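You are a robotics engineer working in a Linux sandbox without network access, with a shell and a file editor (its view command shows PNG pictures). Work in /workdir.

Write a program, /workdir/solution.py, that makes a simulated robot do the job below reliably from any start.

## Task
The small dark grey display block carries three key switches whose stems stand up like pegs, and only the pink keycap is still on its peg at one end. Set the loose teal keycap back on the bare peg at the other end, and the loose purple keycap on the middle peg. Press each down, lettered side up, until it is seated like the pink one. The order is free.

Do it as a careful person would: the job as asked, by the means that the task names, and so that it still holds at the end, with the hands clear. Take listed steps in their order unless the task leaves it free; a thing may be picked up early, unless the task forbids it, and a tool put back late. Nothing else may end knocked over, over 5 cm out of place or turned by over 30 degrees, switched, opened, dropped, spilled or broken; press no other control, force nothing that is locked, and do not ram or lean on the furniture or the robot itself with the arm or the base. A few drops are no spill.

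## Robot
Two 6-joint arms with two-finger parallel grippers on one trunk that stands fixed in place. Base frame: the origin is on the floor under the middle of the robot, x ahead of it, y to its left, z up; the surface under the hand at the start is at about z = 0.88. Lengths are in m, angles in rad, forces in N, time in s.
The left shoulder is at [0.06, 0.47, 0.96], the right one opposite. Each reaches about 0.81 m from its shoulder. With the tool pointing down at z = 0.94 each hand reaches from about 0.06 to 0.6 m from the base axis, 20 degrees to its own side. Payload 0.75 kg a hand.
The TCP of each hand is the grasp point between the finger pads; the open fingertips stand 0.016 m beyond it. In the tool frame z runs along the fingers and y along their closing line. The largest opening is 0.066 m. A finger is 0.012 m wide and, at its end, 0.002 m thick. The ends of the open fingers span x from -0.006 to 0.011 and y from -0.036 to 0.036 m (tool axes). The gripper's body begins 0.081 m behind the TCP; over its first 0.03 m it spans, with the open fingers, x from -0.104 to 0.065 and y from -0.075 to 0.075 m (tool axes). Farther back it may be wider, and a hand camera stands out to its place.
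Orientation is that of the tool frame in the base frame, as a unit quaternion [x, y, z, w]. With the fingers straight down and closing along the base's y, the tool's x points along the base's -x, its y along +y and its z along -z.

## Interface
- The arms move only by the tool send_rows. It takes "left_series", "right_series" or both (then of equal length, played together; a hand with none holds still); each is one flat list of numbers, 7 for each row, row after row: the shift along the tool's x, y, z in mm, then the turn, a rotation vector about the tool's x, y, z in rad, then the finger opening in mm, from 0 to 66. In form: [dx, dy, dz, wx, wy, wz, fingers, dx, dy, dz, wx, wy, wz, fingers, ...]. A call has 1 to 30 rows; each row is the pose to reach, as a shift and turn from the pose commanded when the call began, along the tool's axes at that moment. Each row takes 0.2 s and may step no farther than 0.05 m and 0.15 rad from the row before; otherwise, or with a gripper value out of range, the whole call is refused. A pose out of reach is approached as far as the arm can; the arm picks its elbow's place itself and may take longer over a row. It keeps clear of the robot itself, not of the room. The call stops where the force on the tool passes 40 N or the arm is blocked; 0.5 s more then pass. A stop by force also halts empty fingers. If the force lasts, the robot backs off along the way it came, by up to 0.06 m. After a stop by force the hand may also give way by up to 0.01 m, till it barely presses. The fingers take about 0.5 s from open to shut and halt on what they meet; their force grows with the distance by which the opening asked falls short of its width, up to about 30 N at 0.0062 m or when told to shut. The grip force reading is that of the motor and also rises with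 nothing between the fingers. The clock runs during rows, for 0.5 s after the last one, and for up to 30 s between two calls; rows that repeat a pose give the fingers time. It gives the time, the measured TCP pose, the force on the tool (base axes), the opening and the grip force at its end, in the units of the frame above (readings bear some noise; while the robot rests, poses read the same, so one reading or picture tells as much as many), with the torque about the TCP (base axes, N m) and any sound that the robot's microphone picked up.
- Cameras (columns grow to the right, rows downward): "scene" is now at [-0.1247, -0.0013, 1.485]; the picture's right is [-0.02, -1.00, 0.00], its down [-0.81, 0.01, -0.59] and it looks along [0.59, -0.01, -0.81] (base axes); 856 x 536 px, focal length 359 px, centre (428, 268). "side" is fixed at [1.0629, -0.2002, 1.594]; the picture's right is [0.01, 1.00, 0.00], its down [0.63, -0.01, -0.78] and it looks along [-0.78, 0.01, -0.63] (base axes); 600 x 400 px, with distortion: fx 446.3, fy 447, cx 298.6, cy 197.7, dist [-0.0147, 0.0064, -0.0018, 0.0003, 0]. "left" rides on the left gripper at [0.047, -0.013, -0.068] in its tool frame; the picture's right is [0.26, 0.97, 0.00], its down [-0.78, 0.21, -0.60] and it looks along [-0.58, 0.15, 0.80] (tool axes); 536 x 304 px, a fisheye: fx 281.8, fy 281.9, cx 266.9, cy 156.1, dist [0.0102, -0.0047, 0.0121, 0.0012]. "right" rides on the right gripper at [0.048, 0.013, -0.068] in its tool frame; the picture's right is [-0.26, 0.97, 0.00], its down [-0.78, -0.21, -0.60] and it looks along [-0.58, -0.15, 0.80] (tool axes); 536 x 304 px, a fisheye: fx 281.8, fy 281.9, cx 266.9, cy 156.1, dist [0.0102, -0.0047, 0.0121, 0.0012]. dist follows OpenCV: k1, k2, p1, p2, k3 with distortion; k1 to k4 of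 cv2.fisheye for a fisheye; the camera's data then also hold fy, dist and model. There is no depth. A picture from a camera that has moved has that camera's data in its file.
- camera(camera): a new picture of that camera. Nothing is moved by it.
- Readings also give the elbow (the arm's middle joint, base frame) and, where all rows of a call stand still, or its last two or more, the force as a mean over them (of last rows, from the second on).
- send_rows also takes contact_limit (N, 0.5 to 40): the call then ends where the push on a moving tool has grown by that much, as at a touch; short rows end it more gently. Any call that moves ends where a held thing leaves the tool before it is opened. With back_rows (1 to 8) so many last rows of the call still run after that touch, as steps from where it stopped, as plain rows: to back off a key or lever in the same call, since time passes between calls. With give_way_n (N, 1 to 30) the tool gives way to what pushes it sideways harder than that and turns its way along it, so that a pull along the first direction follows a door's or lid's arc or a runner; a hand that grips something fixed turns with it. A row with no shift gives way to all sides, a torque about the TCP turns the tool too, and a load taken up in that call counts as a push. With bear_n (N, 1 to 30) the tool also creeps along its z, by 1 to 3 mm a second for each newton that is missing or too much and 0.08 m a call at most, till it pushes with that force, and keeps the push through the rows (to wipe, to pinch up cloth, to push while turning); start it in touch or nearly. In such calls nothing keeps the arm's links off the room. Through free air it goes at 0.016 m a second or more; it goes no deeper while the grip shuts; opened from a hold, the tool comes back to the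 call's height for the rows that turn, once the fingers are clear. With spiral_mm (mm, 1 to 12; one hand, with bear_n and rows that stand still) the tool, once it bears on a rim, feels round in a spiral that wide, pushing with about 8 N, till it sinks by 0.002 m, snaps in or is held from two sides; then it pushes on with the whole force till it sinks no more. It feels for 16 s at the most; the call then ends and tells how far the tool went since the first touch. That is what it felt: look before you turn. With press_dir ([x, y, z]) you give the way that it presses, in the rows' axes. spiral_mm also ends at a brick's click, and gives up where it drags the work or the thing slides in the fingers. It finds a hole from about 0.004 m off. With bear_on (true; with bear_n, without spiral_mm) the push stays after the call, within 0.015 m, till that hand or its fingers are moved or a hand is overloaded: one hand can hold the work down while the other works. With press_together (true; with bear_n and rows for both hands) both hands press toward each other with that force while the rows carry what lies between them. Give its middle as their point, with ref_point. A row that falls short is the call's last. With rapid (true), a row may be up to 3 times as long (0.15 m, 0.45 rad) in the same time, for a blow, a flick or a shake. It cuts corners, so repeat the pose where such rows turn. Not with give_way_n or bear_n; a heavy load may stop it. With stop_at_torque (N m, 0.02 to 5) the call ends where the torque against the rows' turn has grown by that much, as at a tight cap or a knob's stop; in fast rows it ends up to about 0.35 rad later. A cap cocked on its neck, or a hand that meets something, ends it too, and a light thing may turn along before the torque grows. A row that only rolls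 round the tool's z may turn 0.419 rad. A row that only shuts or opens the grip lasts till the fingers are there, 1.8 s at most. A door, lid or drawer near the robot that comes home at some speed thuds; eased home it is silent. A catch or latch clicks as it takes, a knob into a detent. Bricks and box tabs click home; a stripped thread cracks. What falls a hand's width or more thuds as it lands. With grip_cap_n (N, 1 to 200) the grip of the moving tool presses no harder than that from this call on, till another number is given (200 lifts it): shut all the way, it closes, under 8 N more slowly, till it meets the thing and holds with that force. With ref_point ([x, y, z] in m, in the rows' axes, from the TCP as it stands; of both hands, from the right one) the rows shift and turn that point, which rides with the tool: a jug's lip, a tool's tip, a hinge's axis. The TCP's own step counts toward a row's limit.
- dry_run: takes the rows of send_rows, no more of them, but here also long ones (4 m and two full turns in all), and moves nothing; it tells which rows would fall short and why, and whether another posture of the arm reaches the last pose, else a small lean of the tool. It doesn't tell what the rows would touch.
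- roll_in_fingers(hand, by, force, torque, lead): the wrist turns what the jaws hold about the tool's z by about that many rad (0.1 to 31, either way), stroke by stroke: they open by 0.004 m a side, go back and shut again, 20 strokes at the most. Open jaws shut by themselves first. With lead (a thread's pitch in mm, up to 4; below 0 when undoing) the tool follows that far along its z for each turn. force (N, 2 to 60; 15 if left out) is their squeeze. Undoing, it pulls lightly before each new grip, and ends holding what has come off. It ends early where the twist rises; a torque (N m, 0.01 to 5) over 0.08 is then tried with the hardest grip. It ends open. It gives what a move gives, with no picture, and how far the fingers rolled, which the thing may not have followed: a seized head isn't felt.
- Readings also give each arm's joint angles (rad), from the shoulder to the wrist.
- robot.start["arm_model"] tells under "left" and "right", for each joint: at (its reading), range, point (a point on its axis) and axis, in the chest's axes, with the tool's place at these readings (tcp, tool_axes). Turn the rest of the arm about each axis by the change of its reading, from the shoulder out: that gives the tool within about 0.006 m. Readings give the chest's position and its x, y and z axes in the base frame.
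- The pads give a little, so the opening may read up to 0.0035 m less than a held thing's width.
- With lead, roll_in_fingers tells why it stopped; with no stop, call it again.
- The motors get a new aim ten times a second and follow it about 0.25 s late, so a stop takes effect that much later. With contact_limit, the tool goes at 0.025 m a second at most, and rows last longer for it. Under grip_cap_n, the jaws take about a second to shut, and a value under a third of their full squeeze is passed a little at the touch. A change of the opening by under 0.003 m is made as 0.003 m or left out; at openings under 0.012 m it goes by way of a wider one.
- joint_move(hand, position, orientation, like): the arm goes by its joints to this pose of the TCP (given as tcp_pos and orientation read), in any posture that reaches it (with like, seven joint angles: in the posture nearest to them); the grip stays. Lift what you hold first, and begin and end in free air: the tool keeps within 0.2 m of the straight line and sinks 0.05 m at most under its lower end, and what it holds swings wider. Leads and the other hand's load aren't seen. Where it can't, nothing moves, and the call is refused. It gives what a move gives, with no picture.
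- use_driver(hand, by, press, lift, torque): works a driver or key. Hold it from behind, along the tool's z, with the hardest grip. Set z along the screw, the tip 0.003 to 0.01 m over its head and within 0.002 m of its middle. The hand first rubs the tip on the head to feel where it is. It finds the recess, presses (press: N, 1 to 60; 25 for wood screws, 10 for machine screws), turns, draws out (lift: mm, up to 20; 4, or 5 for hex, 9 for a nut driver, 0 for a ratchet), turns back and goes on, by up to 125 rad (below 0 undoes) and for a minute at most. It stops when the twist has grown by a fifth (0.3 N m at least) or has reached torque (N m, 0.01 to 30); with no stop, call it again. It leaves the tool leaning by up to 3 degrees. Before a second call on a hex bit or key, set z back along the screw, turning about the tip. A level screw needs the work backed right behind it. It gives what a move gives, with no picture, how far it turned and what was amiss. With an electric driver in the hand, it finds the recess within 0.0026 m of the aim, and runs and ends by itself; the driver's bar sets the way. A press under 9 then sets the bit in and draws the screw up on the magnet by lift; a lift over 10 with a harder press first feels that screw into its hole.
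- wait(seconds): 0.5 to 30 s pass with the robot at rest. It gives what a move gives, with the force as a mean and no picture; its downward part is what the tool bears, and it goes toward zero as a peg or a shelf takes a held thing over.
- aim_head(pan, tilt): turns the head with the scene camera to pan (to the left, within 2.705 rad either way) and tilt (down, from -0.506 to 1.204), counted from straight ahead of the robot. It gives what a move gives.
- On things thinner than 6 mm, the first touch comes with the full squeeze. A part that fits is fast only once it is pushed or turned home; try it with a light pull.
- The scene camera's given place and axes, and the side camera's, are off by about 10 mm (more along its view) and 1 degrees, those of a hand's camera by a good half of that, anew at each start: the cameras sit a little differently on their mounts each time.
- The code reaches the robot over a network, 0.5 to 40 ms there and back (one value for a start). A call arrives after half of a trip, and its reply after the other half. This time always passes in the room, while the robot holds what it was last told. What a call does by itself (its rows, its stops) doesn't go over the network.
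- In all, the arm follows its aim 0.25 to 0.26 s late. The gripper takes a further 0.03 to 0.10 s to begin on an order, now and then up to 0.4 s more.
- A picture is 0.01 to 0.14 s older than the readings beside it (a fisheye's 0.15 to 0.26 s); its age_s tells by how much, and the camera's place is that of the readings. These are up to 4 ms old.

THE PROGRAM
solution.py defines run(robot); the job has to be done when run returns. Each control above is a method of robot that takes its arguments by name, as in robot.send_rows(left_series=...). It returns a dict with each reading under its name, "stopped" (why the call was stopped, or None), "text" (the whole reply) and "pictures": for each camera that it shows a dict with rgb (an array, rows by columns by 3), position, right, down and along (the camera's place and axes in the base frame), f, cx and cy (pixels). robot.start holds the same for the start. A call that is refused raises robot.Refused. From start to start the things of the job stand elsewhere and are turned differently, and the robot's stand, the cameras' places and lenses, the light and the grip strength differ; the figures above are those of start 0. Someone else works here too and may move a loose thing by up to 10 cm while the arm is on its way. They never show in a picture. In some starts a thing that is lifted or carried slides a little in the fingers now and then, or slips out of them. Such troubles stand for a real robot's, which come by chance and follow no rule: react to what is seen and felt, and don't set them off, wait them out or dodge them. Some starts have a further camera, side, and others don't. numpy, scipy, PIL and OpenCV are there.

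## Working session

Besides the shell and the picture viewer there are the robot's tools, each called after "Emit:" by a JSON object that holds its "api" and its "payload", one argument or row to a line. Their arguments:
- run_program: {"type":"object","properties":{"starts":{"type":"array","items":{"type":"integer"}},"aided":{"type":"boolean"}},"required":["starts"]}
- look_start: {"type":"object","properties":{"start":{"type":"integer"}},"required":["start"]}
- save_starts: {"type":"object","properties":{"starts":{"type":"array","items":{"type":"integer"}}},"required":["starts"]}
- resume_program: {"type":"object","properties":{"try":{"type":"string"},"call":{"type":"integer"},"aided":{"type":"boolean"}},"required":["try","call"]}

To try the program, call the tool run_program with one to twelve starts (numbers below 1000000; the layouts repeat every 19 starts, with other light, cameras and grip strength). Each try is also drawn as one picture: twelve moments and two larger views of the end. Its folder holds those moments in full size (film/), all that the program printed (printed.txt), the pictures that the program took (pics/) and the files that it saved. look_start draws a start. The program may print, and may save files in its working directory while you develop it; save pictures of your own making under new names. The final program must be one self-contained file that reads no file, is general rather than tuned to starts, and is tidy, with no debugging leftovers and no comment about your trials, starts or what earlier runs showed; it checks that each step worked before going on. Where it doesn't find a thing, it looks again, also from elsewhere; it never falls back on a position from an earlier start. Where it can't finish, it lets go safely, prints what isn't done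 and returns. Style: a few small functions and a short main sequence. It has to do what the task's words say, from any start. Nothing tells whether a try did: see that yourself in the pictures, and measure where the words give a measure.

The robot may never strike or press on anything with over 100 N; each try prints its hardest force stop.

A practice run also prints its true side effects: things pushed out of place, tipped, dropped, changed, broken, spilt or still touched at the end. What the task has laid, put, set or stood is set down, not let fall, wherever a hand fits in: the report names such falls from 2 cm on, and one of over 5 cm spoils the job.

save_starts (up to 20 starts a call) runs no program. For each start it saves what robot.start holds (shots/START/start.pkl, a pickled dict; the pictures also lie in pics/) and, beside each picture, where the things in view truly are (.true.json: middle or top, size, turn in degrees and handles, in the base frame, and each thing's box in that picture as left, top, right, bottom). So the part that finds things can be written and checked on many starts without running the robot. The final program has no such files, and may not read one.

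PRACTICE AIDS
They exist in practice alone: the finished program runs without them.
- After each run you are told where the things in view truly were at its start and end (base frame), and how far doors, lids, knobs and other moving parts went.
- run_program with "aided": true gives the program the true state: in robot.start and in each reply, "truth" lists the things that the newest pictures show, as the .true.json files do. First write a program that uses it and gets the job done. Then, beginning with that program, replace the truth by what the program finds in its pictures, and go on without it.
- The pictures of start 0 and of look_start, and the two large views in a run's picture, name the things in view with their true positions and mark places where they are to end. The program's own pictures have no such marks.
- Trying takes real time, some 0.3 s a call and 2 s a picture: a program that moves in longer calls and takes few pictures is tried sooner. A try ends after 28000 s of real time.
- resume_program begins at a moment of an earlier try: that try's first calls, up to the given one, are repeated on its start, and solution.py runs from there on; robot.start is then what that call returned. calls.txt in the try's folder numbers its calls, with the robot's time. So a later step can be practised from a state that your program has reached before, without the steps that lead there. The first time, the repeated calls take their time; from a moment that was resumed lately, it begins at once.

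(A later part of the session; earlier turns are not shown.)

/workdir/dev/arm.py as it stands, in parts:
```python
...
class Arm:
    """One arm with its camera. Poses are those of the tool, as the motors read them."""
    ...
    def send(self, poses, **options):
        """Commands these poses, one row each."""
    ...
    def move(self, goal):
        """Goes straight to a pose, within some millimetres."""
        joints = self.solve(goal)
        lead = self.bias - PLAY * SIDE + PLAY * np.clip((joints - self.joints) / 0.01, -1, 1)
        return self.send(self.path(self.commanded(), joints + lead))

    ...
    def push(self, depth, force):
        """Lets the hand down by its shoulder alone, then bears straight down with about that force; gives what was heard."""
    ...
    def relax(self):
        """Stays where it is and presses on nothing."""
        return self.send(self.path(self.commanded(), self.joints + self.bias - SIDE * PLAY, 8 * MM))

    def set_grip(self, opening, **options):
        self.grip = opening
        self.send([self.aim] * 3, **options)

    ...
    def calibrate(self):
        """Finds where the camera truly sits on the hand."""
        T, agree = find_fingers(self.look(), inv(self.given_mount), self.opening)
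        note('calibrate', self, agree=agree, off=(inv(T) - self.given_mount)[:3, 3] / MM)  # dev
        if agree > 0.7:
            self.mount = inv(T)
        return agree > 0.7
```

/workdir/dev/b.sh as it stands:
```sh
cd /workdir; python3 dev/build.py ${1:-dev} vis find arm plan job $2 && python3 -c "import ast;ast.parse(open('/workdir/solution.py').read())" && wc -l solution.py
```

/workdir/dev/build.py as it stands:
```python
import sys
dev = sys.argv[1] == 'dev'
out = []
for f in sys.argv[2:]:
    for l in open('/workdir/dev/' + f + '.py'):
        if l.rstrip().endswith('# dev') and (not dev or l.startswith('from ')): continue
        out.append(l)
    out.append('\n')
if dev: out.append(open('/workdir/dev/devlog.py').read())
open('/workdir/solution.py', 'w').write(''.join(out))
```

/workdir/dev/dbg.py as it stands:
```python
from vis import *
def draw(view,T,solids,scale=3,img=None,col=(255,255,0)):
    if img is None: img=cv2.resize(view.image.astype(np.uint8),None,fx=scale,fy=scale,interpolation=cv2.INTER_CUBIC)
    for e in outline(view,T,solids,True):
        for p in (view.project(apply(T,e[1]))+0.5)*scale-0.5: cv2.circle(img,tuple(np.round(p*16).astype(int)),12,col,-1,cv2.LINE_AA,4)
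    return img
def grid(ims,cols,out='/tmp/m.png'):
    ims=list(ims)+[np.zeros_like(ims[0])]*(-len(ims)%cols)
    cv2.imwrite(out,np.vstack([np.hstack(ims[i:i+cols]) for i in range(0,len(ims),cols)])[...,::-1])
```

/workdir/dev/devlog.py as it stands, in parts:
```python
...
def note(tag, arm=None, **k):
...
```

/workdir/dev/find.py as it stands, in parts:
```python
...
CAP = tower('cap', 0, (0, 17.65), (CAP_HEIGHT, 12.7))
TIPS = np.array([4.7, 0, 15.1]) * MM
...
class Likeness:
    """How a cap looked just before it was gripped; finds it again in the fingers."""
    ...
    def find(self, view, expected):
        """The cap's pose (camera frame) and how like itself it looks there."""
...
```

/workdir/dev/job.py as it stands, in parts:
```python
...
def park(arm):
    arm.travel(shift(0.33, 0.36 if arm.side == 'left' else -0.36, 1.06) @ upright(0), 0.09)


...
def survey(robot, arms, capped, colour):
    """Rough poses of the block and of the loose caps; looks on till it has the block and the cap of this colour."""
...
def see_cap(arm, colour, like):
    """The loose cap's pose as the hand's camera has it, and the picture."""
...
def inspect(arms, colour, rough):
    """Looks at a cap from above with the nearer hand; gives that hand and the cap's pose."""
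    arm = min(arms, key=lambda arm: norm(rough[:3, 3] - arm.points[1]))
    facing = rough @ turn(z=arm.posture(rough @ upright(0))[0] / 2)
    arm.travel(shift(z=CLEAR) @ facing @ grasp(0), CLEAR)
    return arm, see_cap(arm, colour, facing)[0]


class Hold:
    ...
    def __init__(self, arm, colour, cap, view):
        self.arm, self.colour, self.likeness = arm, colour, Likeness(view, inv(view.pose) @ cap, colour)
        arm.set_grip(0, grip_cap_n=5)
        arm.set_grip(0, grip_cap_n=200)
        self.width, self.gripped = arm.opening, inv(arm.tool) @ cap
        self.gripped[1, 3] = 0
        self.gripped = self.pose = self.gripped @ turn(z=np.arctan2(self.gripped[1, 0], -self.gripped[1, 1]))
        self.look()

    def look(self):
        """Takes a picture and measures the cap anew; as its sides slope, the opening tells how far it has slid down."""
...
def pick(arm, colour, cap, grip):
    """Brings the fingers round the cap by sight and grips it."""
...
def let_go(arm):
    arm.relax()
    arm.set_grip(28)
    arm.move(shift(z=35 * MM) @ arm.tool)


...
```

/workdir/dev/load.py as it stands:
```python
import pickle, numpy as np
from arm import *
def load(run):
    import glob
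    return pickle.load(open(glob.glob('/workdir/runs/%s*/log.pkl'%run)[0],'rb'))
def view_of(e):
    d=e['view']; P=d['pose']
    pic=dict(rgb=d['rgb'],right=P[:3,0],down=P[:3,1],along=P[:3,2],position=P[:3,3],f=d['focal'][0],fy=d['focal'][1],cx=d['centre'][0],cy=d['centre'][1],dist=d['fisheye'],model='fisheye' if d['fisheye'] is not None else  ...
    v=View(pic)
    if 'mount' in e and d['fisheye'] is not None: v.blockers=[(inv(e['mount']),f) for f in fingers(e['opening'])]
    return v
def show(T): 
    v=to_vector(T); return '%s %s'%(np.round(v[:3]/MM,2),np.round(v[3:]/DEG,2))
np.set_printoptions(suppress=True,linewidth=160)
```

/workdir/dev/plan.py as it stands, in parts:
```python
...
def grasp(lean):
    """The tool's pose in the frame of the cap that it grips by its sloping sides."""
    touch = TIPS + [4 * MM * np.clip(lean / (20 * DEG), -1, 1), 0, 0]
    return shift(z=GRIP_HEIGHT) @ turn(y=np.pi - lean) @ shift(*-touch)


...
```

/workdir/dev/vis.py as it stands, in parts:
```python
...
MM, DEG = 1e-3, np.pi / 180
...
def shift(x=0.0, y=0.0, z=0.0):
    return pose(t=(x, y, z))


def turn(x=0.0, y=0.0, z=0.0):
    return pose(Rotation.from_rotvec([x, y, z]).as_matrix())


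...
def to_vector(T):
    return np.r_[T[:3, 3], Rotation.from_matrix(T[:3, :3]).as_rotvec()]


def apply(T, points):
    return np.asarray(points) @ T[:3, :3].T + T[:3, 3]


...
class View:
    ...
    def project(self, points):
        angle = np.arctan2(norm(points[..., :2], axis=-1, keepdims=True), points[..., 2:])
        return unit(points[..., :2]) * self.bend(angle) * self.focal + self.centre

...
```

```bash
cd /workdir/dev; cat > t15.py <<'EOF'
from load import *
from dbg import *
ims=[]
for run in ('012_start1','012_start3','012_start0'):
    L=load(run); idx=[i for i,e in enumerate(L) if e['tag']=='look'][-2:]
    for i in idx:
        v=view_of(L[i]); r=L[i+1]; v.image=np.clip(255*(v.image/255)**0.7,0,255)
        T=inv(v.pose)@r['T'] if r['tag']=='cap' else inv(L[i]['mount'])@r['held']
        img=draw(v,T,[CAP],4,col=(255,0,0)); c=v.project(apply(inv(L[i]['mount']),TIPS)).astype(int)
        ims.append(img[(c[1]-55)*4:(c[1]+55)*4,(c[0]-65)*4:(c[0]+65)*4])
    for e in L[-5:]:
        if e['tag']=='send': print(e['reply']['stopped'],e['reply']['left_ft_force'],e['opening'],e['tool'][:3,3])
grid([ims[k] for k in (0,2,4,1,3,5)],3)
EOF
python3 t15.py
```

```text
None [1.8, -2.9, 1.3] 0.0146 [0.4064 0.1506 0.8989]
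None [2.6, -2.0, 2.5] 0.0141 [0.4063 0.1506 0.8988]
None [0.7, -0.9, 0.2] 0.0144 [0.4074 0.1532 0.9025]
None [1.5, -1.9, 2.5] 0.0134 [0.4075 0.1532 0.9032]
None [3.2, -2.0, 1.8] 0.0145 [0.4572 0.1981 0.9027]
stopped in row 1 (left hand): the force on the tool passed its limit at 40 N (the readings are from after the stop); the commanded pose is now the measured one [-6.1, 4.0, 0.3] 0.0 [0.4581 0.1983 0.9084]
```

View /tmp/m.png

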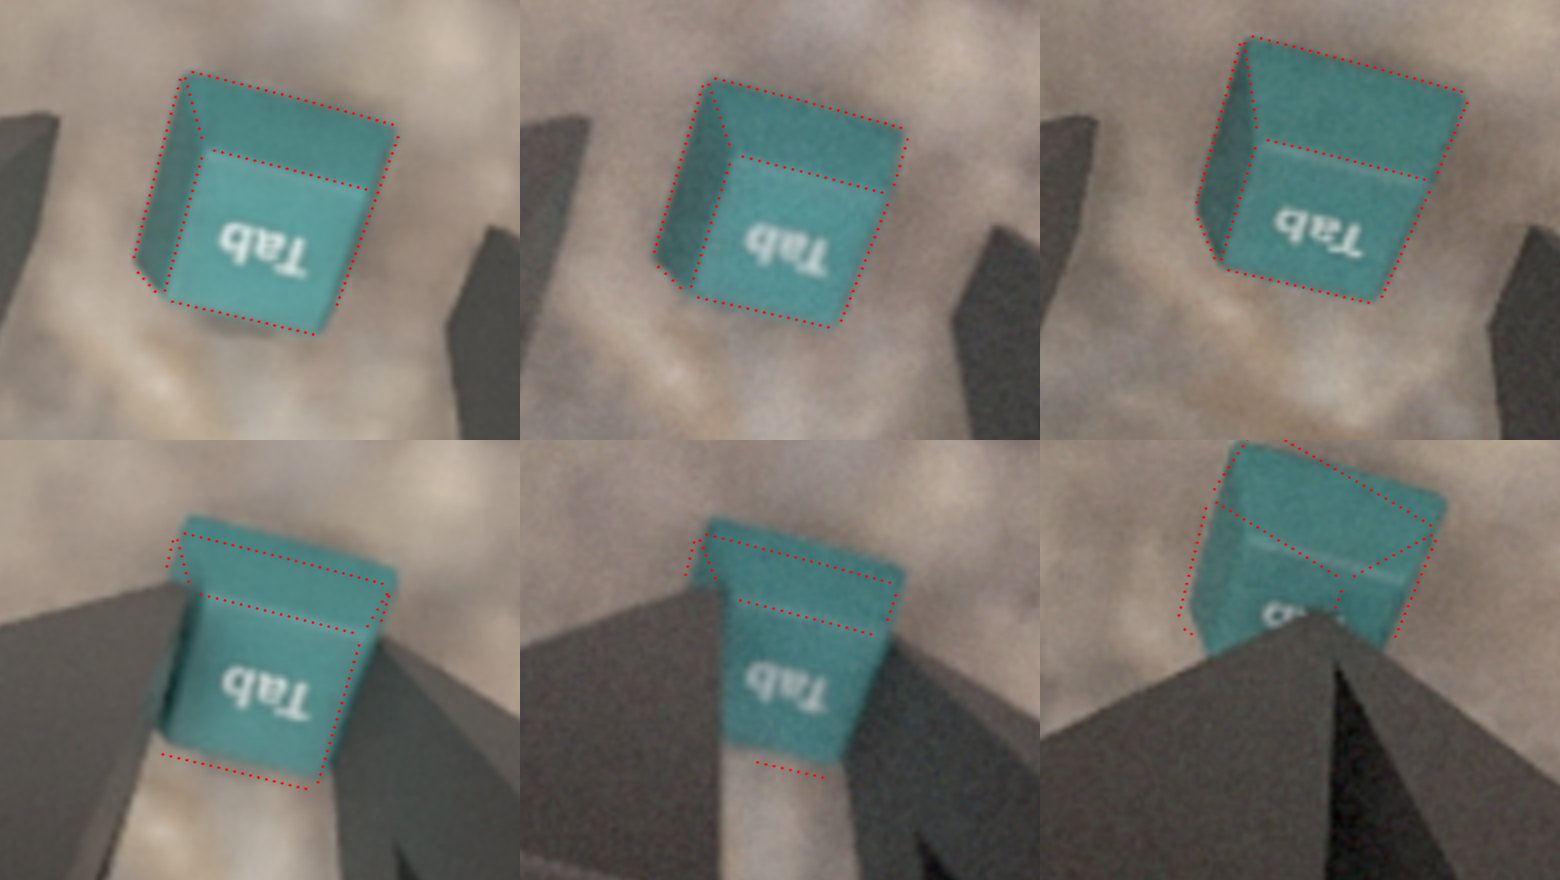

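```bash
cd /workdir/dev; sed -i 's/turn(z=np.arctan2(self.gripped\[1, 0\], -self.gripped\[1, 1\]))/turn(z=-np.arctan2(self.gripped[1, 0], self.gripped[1, 1]))/' job.py
cat > x5.py <<'EOF'
class Hold:
    def __init__(self,arm,colour,cap,view):
        like=Likeness(view,inv(view.pose)@cap,colour); z0=arm.tool[2,3]; g=inv(arm.tool)@cap
        miss=to_vector(inv(cap)@arm.tool@inv(GRIP))
        g[1,3]=0; g=g@turn(z=-np.arctan2(g[1,0],g[1,1]))
        out=['%s h%.1f x%.1f y%.1f'%(TAG,(GRIP_HEIGHT+miss[2])/MM,miss[0]/MM,miss[1]/MM)]
        def rep(tag,pic=True):
            s='%s op%.1f dz%.1f'%(tag,arm.opening/MM,(arm.tool[2,3]-z0)/MM)
            if pic:
                T,a=like.find(arm.look(),inv(arm.mount)@g); d=to_vector(inv(g)@arm.mount@T)
                s+=' r%.0f p%.0f w%.0f L%.2f'%(d[3]/DEG,d[4]/DEG,d[5]/DEG,a)
            if arm.reply['stopped']: s+=' STOP'
            out.append(s)
        for f in FORCES:
            arm.set_grip(0,grip_cap_n=f); rep('%d(%.0f)'%(f,arm.reply['left_gripper_force']),f in (FORCES[0],FORCES[-1]))
            if arm.opening<9*MM: break
        else:
            arm.move(shift(z=12*MM)@arm.tool); robot_.wait(seconds=3); arm.send([arm.aim]); rep('up')
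            arm.push(arm.tool[2,3]-z0+1*MM,16); rep('press')
            arm.relax()
        note('trial',text=' | '.join(out))
def run(robot):
    global GRIP_HEIGHT,GRIP,TAG,FORCES,robot_
    robot_=robot
    arms=[Arm(robot,'left'),Arm(robot,'right')]
    for arm in arms: park(arm); arm.calibrate()
    block,caps=survey(robot,arms,{'pink'},'teal')
    arm,cap=inspect(arms,'teal',caps['teal'])
    for lean,h,FORCES in ((0,4,(5,10,15)),(0,2.5,(5,10,15)),(12,3,(5,10,15)),(12,1.5,(5,10,15)),(24,3,(5,10,15)),(24,1.5,(5,10,15)),(0,4,(5,10,15,22,30)),(12,3,(5,10,15,22,30))):
        GRIP_HEIGHT=h*MM; GRIP=grasp(lean*DEG); TAG='lean%d'%lean
        try: pick(arm,'teal',cap,GRIP)
        except Trouble as t: note('trial',text=str(t))
        let_go(arm); cap=see_cap(arm,'teal',cap)[0]
EOF
sh b.sh dev x5
```

```text
950 solution.py
```

Emit:
{"api": "run_program", "payload": {
  "starts": [0,3]
}}

```text
start 0: the program ran to its end; ended at 401 s after 294 calls; force stops 0; side effects: none; picture: runs/013_start0/film.png
truly, at the start (base frame, m): keycap display block middle [0.481, 0.041, 0.893], turned -86.0 degrees; index card middle [0.43, -0.85, 0.88], turned -86.0 degrees; keycap middle [0.45, 0.2, 0.884], turned -90.0 degrees; blue-stem key switch middle [0.596, -0.59, 0.892], turned -71.0 degrees; keycap middle [0.483, 0.009, 0.911], turned -86.0 degrees; brown-stem key switch middle [0.597, -0.548, 0.892], turned -96.0 degrees; keycap middle [0.43, -0.02, 0.884], turned -90.0 degrees; red-stem key switch middle [0.597, -0.515, 0.892], turned -66.0 degrees; switch tray middle [0.615, -0.55, 0.889], turned -88.0 degrees; blue-stem key switch middle [0.635, -0.587, 0.892], turned -69.0 degrees; brown-stem key switch middle [0.634, -0.55, 0.892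], turned -66.0 degrees; red-stem key switch middle [0.635, -0.512, 0.892], turned -91.0 degrees; ink pad middle [0.404, -1.01, 0.887], turned -90.0 degrees; parts scale middle [0.65, -0.86, 0.889], turned -90.0 degrees; blue test key middle [0.6, -0.408, 0.915], slid to -0.0 (shut 0.0, open 0.004); ink pad lid middle [0.477, -1.01, 0.882], turned to 180.0 degrees (shut 0.0, open 180.0)
truly, at the end (base frame, m): keycap display block middle [0.481, 0.041, 0.893], turned -86.0 degrees; keycap middle [0.438, 0.218, 0.884], turned -86.0 degrees; keycap middle [0.483, 0.009, 0.911], turned -86.0 degrees; keycap middle [0.43, -0.02, 0.884], turned -90.0 degrees; divider strip middle [0.7, 0.243, 0.881], turned -91.0 degrees; yellow test key middle [0.6, -0.36, 0.915], slid to -0.0 (shut 0.0, open 0.004); green test key middle [0.6, -0.384, 0.915], slid to -0.0 (shut 0.0, open 0.004); red test key middle [0.6, -0.336, 0.915], slid to -0.0 (shut 0.0, open 0.004); blue test key middle [0.6, -0.408, 0.915], slid to -0.0 (shut 0.0, open 0.004); number-pad switch plate middle [0.75, 0.094, 0.881], turned -89.0 degrees; five-light frame plate middle [0.714, 0.44, 0.882], turned -91.0 degrees; key tester middle [0.63, -0.38, 0.894], turned -90.0 degrees; red-stem key switch middle [0.597, -0.515, 0.892], turned -66.0 degrees; key tester switch middle [0.648, -0.424, 0.908], turned to 9.0 degrees (shut 9.0, open -9.0); brown-stem key switch middle [0.597, -0.548, 0.892], turned -96.0 degrees; red-stem key switch middle [0.635, -0.512, 0.892], turned -91.0 degrees
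truly, parts that move: blue test key slides from 0 (shut) to 4 (open) mm: -0 at the start, -0 to -0 on the way, -0 at the end; ink pad lid turns from 0 (shut) to 180 (open) degrees: 180 at the start, 180 to 180 on the way, 180 at the end; green test key slides from 0 (shut) to 4 (open) mm: -0 at the start, -0 to -0 on the way, -0 at the end; yellow test key slides from 0 (shut) to 4 (open) mm: -0 at the start, -0 to -0 on the way, -0 at the end; red test key slides from 0 (shut) to 4 (open) mm: -0 at the start, -0 to -0 on the way, -0 at the end; key tester switch turns from 9 (shut) to -9 (open) degrees: 9 at the start, 9 to 9 on the way, 9 at the end

start 3: the program ran to its end; ended at 301 s after 233 calls; force stops 0; side effects: none; picture: runs/013_start3/film.png
truly, at the start (base frame, m): keycap display block middle [0.312, -0.003, 0.893], turned -163.0 degrees; keycap middle [0.281, -0.013, 0.911], turned -163.0 degrees; keycap middle [0.4, 0.15, 0.884], turned -90.0 degrees; keycap middle [0.38, -0.07, 0.884], turned -90.0 degrees; divider strip middle [0.65, 0.193, 0.881], turned -91.0 degrees; red test key middle [0.55, -0.386, 0.915], slid to -0.0 (shut 0.0, open 0.004); number-pad switch plate middle [0.7, 0.044, 0.881], turned -89.0 degrees; yellow test key middle [0.55, -0.41, 0.915], slid to -0.0 (shut 0.0, open 0.004); five-light frame plate middle [0.664, 0.391, 0.882], turned -91.0 degrees
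truly, at the end (base frame, m): keycap display block middle [0.312, -0.003, 0.893], turned -163.0 degrees; keycap middle [0.398, 0.168, 0.884], turned -81.0 degrees; keycap middle [0.281, -0.013, 0.911], turned -163.0 degrees; keycap middle [0.38, -0.07, 0.884], turned -90.0 degrees; red test key middle [0.55, -0.386, 0.915], slid to -0.0 (shut 0.0, open 0.004); yellow test key middle [0.55, -0.41, 0.915], slid to -0.0 (shut 0.0, open 0.004); green test key middle [0.55, -0.434, 0.915], slid to -0.0 (shut 0.0, open 0.004); divider strip middle [0.65, 0.193, 0.881], turned -91.0 degrees; blue test key middle [0.55, -0.458, 0.915], slid to -0.0 (shut 0.0, open 0.004); key tester middle [0.58, -0.43, 0.894], turned -90.0 degrees; number-pad switch plate middle [0.7, 0.044, 0.881], turned -89.0 degrees; key tester switch middle [0.598, -0.474, 0.908], turned to 9.0 degrees (shut 9.0, open -9.0); five-light frame plate middle [0.664, 0.391, 0.882], turned -91.0 degrees; red-stem key switch middle [0.547, -0.565, 0.892], turned -66.0 degrees; red-stem key switch middle [0.585, -0.562, 0.892], turned -91.0 degrees; switch tray middle [0.565, -0.6, 0.889], turned -88.0 degrees
truly, parts that move: red test key slides from 0 (shut) to 4 (open) mm: -0 at the start, -0 to -0 on the way, -0 at the end; yellow test key slides from 0 (shut) to 4 (open) mm: -0 at the start, -0 to -0 on the way, -0 at the end; green test key slides from 0 (shut) to 4 (open) mm: -0 at the start, -0 to -0 on the way, -0 at the end; blue test key slides from 0 (shut) to 4 (open) mm: -0 at the start, -0 to -0 on the way, -0 at the end; key tester switch turns from 9 (shut) to -9 (open) degrees: 9 at the start, 9 to 9 on the way, 9 at the end
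```

```bash
cd /workdir; for d in runs/013*; do echo $d; grep trial $d/log.txt | cut -d' ' -f4-; done
```

```text
runs/013_start0
lean0 h3.0 x0.5 y0.3 | 5(6) op15.0 dz0.2 r-1 p0 w-0 L0.96 | 10(8) op15.0 dz0.3 | 15(14) op14.7 dz0.4 r-1 p1 w-0 L0.96 | up op14.5 dz8.6 r-1 p1 w-0 L0.96 | press op14.5 dz0.1 r-1 p-1 w-0 L0.97}
lean0 h3.0 x-0.0 y0.4 | 5(6) op15.0 dz0.3 r1 p1 w-0 L0.97 | 10(8) op15.0 dz0.4 | 15(14) op14.7 dz0.4 r1 p1 w0 L0.97 | up op14.7 dz8.7 r1 p1 w0 L0.97 | press op14.7 dz-0.2 r-2 p0 w-0 L0.95}
lean12 h3.8 x0.1 y-0.1 | 5(6) op15.2 dz-0.3 r1 p2 w-1 L0.95 | 10(8) op15.0 dz-0.3 | 15(15) op15.0 dz-0.2 r0 p1 w-1 L0.95 | up op15.0 dz8.5 r0 p1 w-1 L0.95 | press op14.7 dz-0.4 r-2 p-0 w-1 L0.96}
lean12 h0.5 x-0.6 y-0.1 | 5(5) op17.3 dz0.2 r-8 p3 w0 L0.90 | 10(8) op17.0 dz0.1 | 15(14) op16.8 dz0.2 r-7 p3 w0 L0.91 | up op16.8 dz8.5 r-7 p3 w0 L0.91 | press op16.5 dz0.5 r-7 p3 w0 L0.91}
lean24 h3.6 x1.3 y0.5 | 5(3) op16.0 dz0.0 r1 p-1 w-1 L0.86 | 10(8) op15.5 dz0.1 | 15(14) op15.2 dz-0.4 r0 p-1 w-1 L0.86 | up op15.2 dz8.9 r-0 p-1 w-1 L0.92 | press op15.2 dz-0.4 r-3 p-2 w-1 L0.87}
lean24 h1.2 x-0.4 y0.6 | 5(7) op17.0 dz0.3 r-9 p-5 w-1 L0.79 | 10(9) op17.0 dz0.3 | 15(14) op16.8 dz0.3 r-9 p-5 w-1 L0.79 | up op16.8 dz9.6 r-9 p-5 w-1 L0.74 | press op16.5 dz0.4 r-9 p-5 w-1 L0.75}
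lean0 h4.7 x-0.9 y-0.6 | 5(5) op14.5 dz0.2 r-1 p0 w0 L0.96 | 10(8) op14.3 dz-0.1 | 15(15) op14.0 dz0.1 | 22(18) op14.0 dz0.2 | 30(30) op13.8 dz0.2 r-1 p0 w0 L0.95 | up op13.8 dz9.3 r-1 p0 w0 L0.96 | press op13.5 dz0.2 r-1 p-0 w0 L0.97}
lean12 h2.6 x0.2 y0.1 | 5(4) op16.0 dz0.3 r-4 p2 w-0 L0.95 | 10(8) op15.8 dz0.2 | 15(14) op15.2 dz0.2 | 22(18) op15.2 dz0.3 | 30(30) op15.0 dz0.2 r-0 p0 w0 L0.95 | up op15.0 dz8.6 r-0 p0 w0 L0.95 | press op14.7 dz0.3 r-1 p-1 w0 L0.97}
runs/013_start3
lean0 h3.9 x0.3 y-0.3 | 5(7) op15.1 dz-0.5 r-1 p1 w0 L0.94 | 10(9) op14.9 dz-0.5 | 15(16) op14.9 dz-0.6 r-1 p1 w-0 L0.94 | up op14.9 dz8.4 r-1 p1 w-0 L0.94 | press op14.9 dz-0.5 r-3 p-0 w-0 L0.94}
lean0 h3.1 x0.1 y-0.4 | 5(4) op16.1 dz-0.2 r0 p0 w-1 L0.95 | 10(8) op15.6 dz-0.2 | 15(12) op15.6 dz-0.2 r0 p1 w-1 L0.94 | up op15.6 dz8.9 r0 p0 w-1 L0.94 | press op15.6 dz-1.1 r-4 p0 w-1 L0.95}
lean12 h3.3 x-0.5 y0.4 | 5(5) op16.3 dz-0.2 r-6 p1 w0 L0.92 | 10(8) op15.8 dz-0.2 | 15(16) op15.4 dz-0.3 r-2 p1 w0 L0.94 | up op15.4 dz9.1 r-1 p0 w0 L0.94 | press op15.4 dz-0.7 r-4 p-0 w-0 L0.92}
lean12 h1.3 x-0.7 y1.0 | 5(7) op17.0 dz-0.8 r3 p2 w-1 L0.93 | 10(9) op16.8 dz-0.8 | 15(16) op16.8 dz-0.8 r3 p2 w-1 L0.93 | up op16.6 dz9.5 r3 p2 w-1 L0.93 | press op16.6 dz-0.0 r4 p3 w-1 L0.93}
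lean24 h3.1 x0.0 y0.5 | 5(5) op16.3 dz-0.5 r-5 p-1 w-1 L0.92 | 10(9) op16.1 dz-0.5 | 15(13) op16.1 dz-0.5 r-6 p-1 w-1 L0.90 | up op16.1 dz10.1 r-5 p-1 w-1 L0.91 | press op15.6 dz-0.7 r-4 p-3 w-1 L0.91}
lean24 h1.5 x-0.2 y1.0 | 5(4) op17.0 dz0.0 r3 p-0 w-1 L0.90 | 10(9) op16.8 dz0.1 | 15(13) op16.6 dz0.0 r3 p-1 w-1 L0.89 | up op16.6 dz10.5 r3 p-1 w-2 L0.90 | press op16.3 dz-0.2 r1 p-0 w-1 L0.91}
lean0 h4.3 x0.0 y0.6 | 5(7) op14.9 dz-0.6 r-1 p0 w0 L0.96 | 10(10) op14.6 dz-0.6 | 15(13) op14.4 dz-0.6 | 22(19) op14.4 dz-0.7 | 30(0) op0.0 dz6.6 r-22 p-13 w2 L0.19 STOP}
lean12 h2.8 x-0.1 y0.1 | 5(5) op16.6 dz-0.5 r-6 p2 w-1 L0.92 | 10(9) op16.3 dz-0.6 | 15(16) op15.6 dz-0.6 | 22(19) op15.6 dz-0.6 | 30(32) op15.4 dz-0.6 r-1 p1 w-0 L0.94 | up op15.4 dz9.4 r-1 p1 w-0 L0.96 | press op15.1 dz-0.2 r-2 p-0 w0 L0.92}
```

```bash
cd /workdir && ls dev runs | head -100 && cat dev/b.sh && wc -l dev/{vis,find,arm,plan,job,devlog}.py && cat dev/vis.py
```

```text
dev:
a4.py
a5.py
arm.py
b.sh
base0.py
build.py
col.py
dbg.py
devlog.py
e1.py
e2.py
e3.py
e4.py
e5.py
find.py
fing.py
fing2.py
geom.py
geom2.py
job.py
kin.py
lm.py
load.py
maps.py
mont.py
plan.py
sl.sh
t1.py
t10.py
t11.py
t12.py
t13.py
t14.py
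t15.py
t2.py
t3.py
t4.py
t5.py
t6.py
t7.py
t8.py
t9.py
vis.py
vis0.py
x1.py
x2.py
x3.py
x4.py
x5.py
xbase.py

runs:
002_start1
003_start1
004_start12
004_start2
004_start3
004_start5
004_start6
004_start8
005_start1
006_start1
007_start1
008_start1
009_start1
010_start1
011_start1
012_start0
012_start1
012_start3
013_start0
013_start3
cd /workdir; python3 dev/build.py ${1:-dev} vis find arm plan job $2 && python3 -c "import ast;ast.parse(open('/workdir/solution.py').read())" && wc -l solution.py
  257 dev/vis.py
  183 dev/find.py
  170 dev/arm.py
   76 dev/plan.py
  202 dev/job.py
   27 dev/devlog.py
  915 total
import time
from collections import namedtuple
from operator import itemgetter

import cv2
import numpy as np
from numpy.linalg import inv, norm
from scipy.spatial.transform import Rotation

first = itemgetter(0)
MM, DEG = 1e-3, np.pi / 180
BENCH_TINT = (0.14, -0.12)
HUES = {'teal': (180, 30, 0.35), 'purple': (60, 24, 0.35), 'pink': (12, 22, 0.24)}


def pose(R=np.eye(3), t=(0, 0, 0)):
    T = np.eye(4)
    T[:3, :3], T[:3, 3] = R, t
    return T


def shift(x=0.0, y=0.0, z=0.0):
    return pose(t=(x, y, z))


def turn(x=0.0, y=0.0, z=0.0):
    return pose(Rotation.from_rotvec([x, y, z]).as_matrix())


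def from_vector(v):
    return pose(Rotation.from_rotvec(v[3:]).as_matrix(), v[:3])


def to_vector(T):
    return np.r_[T[:3, 3], Rotation.from_matrix(T[:3, :3]).as_rotvec()]


def apply(T, points):
    return np.asarray(points) @ T[:3, :3].T + T[:3, 3]


def unit(v):
    return v / np.maximum(norm(v, axis=-1, keepdims=True), 1e-12)


def ramp(x, none, full):
    return np.clip((x - none) / (full - none), 0, 1)


def sample(image, uv, kind=cv2.INTER_LINEAR):
    flat = uv.reshape(-1, uv.shape[-2], 2).astype(np.float32)
    parts = [cv2.remap(image, f[..., 0], f[..., 1], kind, borderMode=cv2.BORDER_REPLICATE)
             for f in np.array_split(flat, len(flat) // 30000 + 1)]
    return np.concatenate(parts).reshape(uv.shape[:-1] + image.shape[2:])


class Solid:
    """A convex body given by stacked rectangles: (z, x from, x to, y from, y to) in mm."""

    def __init__(self, kind, rings):
        self.kind, top = kind, len(rings) - 1
        self.corners = MM * np.array([[x, y, z] for z, x0, x1, y0, y1 in rings
                                      for x, y in ((x1, y1), (x0, y1), (x0, y0), (x1, y0))])
        c = self.corners
        faces = [(4 * r + i, 4 * r + (i + 1) % 4, 4 * r + i + 4) for r in range(top) for i in range(4)]
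        faces += [(0, 2, 1), (4 * top, 4 * top + 1, 4 * top + 2)]
        self.normals = unit(np.array([np.cross(c[j] - c[i], c[k] - c[i]) for i, j, k in faces]))
        self.normals *= np.sign(np.sum(self.normals * (c[[f[0] for f in faces]] - c.mean(0)), 1))[:, None]
        self.levels = np.sum(self.normals * c[[f[0] for f in faces]], 1)
        self.middles = np.array([c[np.abs(c @ n - d) < 1e-7].mean(0) for n, d in zip(self.normals, self.levels)])
        self.edges = [(4 * r + i, 4 * r + (i + 1) % 4, 4 * r + i - 4 if r else 4 * top,
                       4 * r + i if r < top else 4 * top + 1) for r in range(top + 1) for i in range(4)]
        self.edges += [(4 * r + i, 4 * r + i + 4, 4 * r + i, 4 * r + (i - 1) % 4)
                       for r in range(top) for i in range(4)]

    def hides(self, eye, points, margin=0.7 * MM):
        slope = (points - eye) @ self.normals.T
        t = (self.levels + margin - self.normals @ eye) / np.where(slope == 0, 1e-12, slope)
        enter, leave = np.where(slope < 0, t, -np.inf).max(1), np.where(slope > 0, t, np.inf).min(1)
        return (enter < leave) & (enter < 1) & (leave > 0)


def tower(kind, x, *levels):
    return Solid(kind, [(z, x - w / 2, x + w / 2, -w / 2, w / 2) for z, w in levels])


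def fingers(opening):
    half = opening / MM / 2
    return [Solid('finger', [(15.1, -0.1, 9.5, s * half, s * (half + 1.7)),
                             (-45.0, -22.0, 21.6, s * (half + 6.0), s * (half + 28.0))]) for s in (-1, 1)]


class View:
    """A picture with its lens model."""

    def __init__(self, picture):
        self.image = picture['rgb'].astype(np.float32)
        axes = np.array([picture['right'], picture['down'], picture['along']]).T
        self.pose = pose(Rotation.from_matrix(axes).as_matrix(), picture['position'])
        self.focal = np.array([picture['f'], picture.get('fy', picture['f'])])
        self.centre = np.array([picture['cx'], picture['cy']])
        self.fisheye = picture['dist'] if picture.get('model') == 'fisheye' else None
        self.blockers = []
        logs = np.log(cv2.GaussianBlur(self.image, (0, 0), 0.7) + 5)
        tint, light = logs[..., [0, 2]] - logs[..., [1]], logs.mean(2)
        warmth = tint[..., 0] - tint[..., 1]
        lit = light > np.percentile(light, 50)
        bench = lit & (warmth > np.percentile(warmth[lit], 30))
        cast = np.median(tint[bench], 0) - BENCH_TINT
        self.tint = (tint - cast) @ np.array([1, 1j])
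        self.balanced = self.image * np.exp(-np.r_[cast[0], 0, cast[1]]).astype(np.float32)
        self.warmth = self.balanced[..., 0] - self.balanced[..., 2]
        self.light = light - np.median(light[bench])
        self.maps = {}

    def map(self, name):
        """How much each pixel looks like a cap's colour, the dark block, a pale housing or the bench."""
        if name not in self.maps:
            warmth = (self.tint * np.exp(40j * DEG)).real
            if name in HUES:
                hue, width, least = HUES[name]
                off = np.abs(np.angle(self.tint * np.exp(-1j * hue * DEG))) / DEG
                m = ramp(off, width, width - 10) * ramp(np.abs(self.tint), 0.6 * least, least) * ramp(self.light, -1.7, -1.4)
            elif name == 'grey':
                m = ramp(warmth, 0.10, 0.02) * ramp(np.abs(self.tint), 0.35, 0.25)
            elif name == 'pale':
                m = ramp(np.abs(self.tint), 0.2, 0.1) * ramp(self.light, -0.35, 0.05)
            else:
                m = ramp(warmth, 0.03, 0.12)
            self.maps[name] = m.astype(np.float32)
        return self.maps[name]

    def stain(self, colour):
        """The amount of a loose cap's colour in each pixel: none on the bench, the block or the fingers."""
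        red, green, blue = np.moveaxis(self.balanced, 2, 0)
        return np.maximum(green - red if colour == 'teal' else blue - green, 0)

    def bend(self, angle):
        if self.fisheye is None:
            return np.tan(np.minimum(angle, 1.5))
        return angle * np.polyval([*self.fisheye[::-1], 1], angle ** 2)

    def project(self, points):
        angle = np.arctan2(norm(points[..., :2], axis=-1, keepdims=True), points[..., 2:])
        return unit(points[..., :2]) * self.bend(angle) * self.focal + self.centre

    def ray(self, uv):
        m = (np.asarray(uv) - self.centre) / self.focal
        angles = np.linspace(0, 1.4, 700)
        angle = np.interp(norm(m, axis=-1, keepdims=True), self.bend(angles), angles)
        return np.concatenate([unit(m) * np.sin(angle), np.cos(angle)], -1)

    def shows(self, points):
        """Which of these points (camera frame) lie in the picture and behind nothing known."""
        uv = self.project(points)
        seen = (uv > 3).all(-1) & (uv < np.array(self.image.shape[1::-1]) - 4).all(-1)
        for T, solid in self.blockers:
            seen &= ~solid.hides(inv(T)[:3, 3], apply(inv(T), points))
        return seen


def outline(view, T, solids, inner):
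    """Points on the visible edges: per edge its solid, points, direction and the side that is outside."""
    eye, found = inv(T)[:3, 3], []
    for solid in solids:
        if solid.kind == 'stem':
            continue
        front = solid.normals @ eye > solid.levels
        for number, (i, j, f, g) in enumerate(solid.edges):
            rim = front[f] != front[g]
            if not (rim or (inner and front[f] and solid.kind != 'block')) or (solid.kind == 'block' and number < 4):
                continue
            a, b = solid.corners[i], solid.corners[j]
            ends = view.project(apply(T, [a, b]))
            length = norm(ends[1] - ends[0])
            if length < 7:
                continue
            t = np.linspace(2.5 / length, 1 - 2.5 / length, int((length - 5) / 2) + 1)
            points = a + t[:, None] * (b - a)
            seen = view.shows(apply(T, points))
            for other in solids:
                if other is not solid and other.kind != 'block':
                    seen &= ~other.hides(eye, points)
            middle = view.project(apply(T, np.array([(a + b) / 2, solid.middles[f], solid.middles[g],
                                                     solid.corners.mean(0)])))
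            across = (middle[1:] - middle[0]) @ unit((ends[1] - ends[0])[::-1] * [-1, 1])
            if seen.sum() > 1 and (rim or np.abs(across[:2]).min() > 1.6):
                found.append((solid, points[seen], unit(b - a), -np.sign(across[2]) * rim, number, t[seen]))
    return found


def find_edge(view, T, points, direction, reach, polarity, image):
    """Where a straight edge truly lies in the picture: points, normals, contrast."""
    uv = view.project(apply(T, points))
    along = unit(view.project(apply(T, points + 0.1 * MM * direction)) - uv)
    normal = along[:, ::-1] * [-1, 1]
    offsets = np.arange(-reach - 1.75, reach + 1.76, 0.25)
    grid = uv[:, None] + offsets[:, None] * normal[:, None]
    profile = sum(sample(image, grid + w * along[:, None], cv2.INTER_CUBIC) for w in (-0.5, 0.5)) / 2
    profile = profile.reshape(len(uv), len(offsets), -1)
    slope, offsets = profile[:, 6:] - profile[:, :-6], offsets[3:-3]
    strength = norm(slope, axis=2)
    if polarity:
        strength *= slope.sum(2) * polarity > 0
    rows, last = np.arange(len(uv)), len(offsets) - 1
    ends = np.arange(4, last - 3, 1 + int(reach > 2))
    a, b = [e.ravel() for e in np.meshgrid(ends, ends)]
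    near = np.abs(a - b) <= 2 + 0.6 * norm(uv[-1] - uv[0])
    lines = np.round(a[near, None] + (b - a)[near, None] * np.linspace(0, 1, len(uv))).astype(int)
    line = lines[np.argmax((np.sqrt(strength[rows, lines]) * np.exp(-0.2 * (offsets[lines] / reach) ** 2)).sum(1))]
    window = np.abs(np.arange(last + 1) - line[:, None]) <= 3
    k = np.argmax(strength * window, 1).clip(1, last - 1)
    before, peak, after = strength[rows, k - 1], strength[rows, k], strength[rows, k + 1]
    fine = 0.125 * (before - after) / np.minimum(before - 2 * peak + after, -1e-6)
    peak = peak * (peak >= before) * (peak >= after)
    return uv + (offsets[k] + fine.clip(-0.25, 0.25))[:, None] * normal, normal, peak


def adjust(view, T, prior, spread, points, targets, normals, weights, scale):
    """Robust least squares of a pose on edge points, held by a prior pose."""
    x = to_vector(inv(prior) @ T)

    def errors(x):
        return np.sum((view.project(apply(prior @ from_vector(x), points)) - targets) * normals, 1)

    for _ in range(5):
        e = errors(x)
        J = np.array([(errors(x + d) - e) / 1e-6 for d in 1e-6 * np.eye(6)]).T
        w = weights / (1 + (e / scale) ** 2) / max(scale, 0.6) ** 2
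        H = J.T @ (w[:, None] * J) + np.diag(spread ** -2.0)
        x = x - np.linalg.solve(H, J.T @ (w * e) + x / spread ** 2)
    return prior @ from_vector(x), errors(x), H


POLARITY = {'block': 1, 'housing': -1}


def observe(view, T, solids, reach, image=None):
    parts = []
    for solid, points, direction, outside, number, t in outline(view, T, solids, reach <= 2):
        polarity = outside * (POLARITY.get(solid.kind, 0) if image is None else -1)
        source = image if image is not None else view.warmth if solid.kind == 'block' else view.image
        uv, normal, peak = find_edge(view, T, points, direction, reach, polarity, source)
        weight = peak ** 2 / (peak ** 2 + 12 ** 2) * (0.5 if solid.kind == 'block' else 1)
        parts.append((points, uv, normal, weight, np.full(len(t), solids.index(solid)), np.full(len(t), number), t))
    return [np.concatenate(p) for p in zip(*parts)]


def fit(view, T, solids, spread, reaches, image=None, prior=None):
    """Refines the pose T (body to camera) on the body's edges; gives it with the share of edge points that agree."""
    prior = T if prior is None else prior
    for reach in reaches:
        seen = observe(view, T, solids, reach, image)
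        if not seen or len(seen[0]) < 12:
            return T, 0.0
        T, errors, H = adjust(view, T, prior, np.asarray(spread), *seen[:4], max(0.35, reach / 4))
    return T, np.mean((np.abs(errors) < 0.7) & (seen[3] > 0.1))
```

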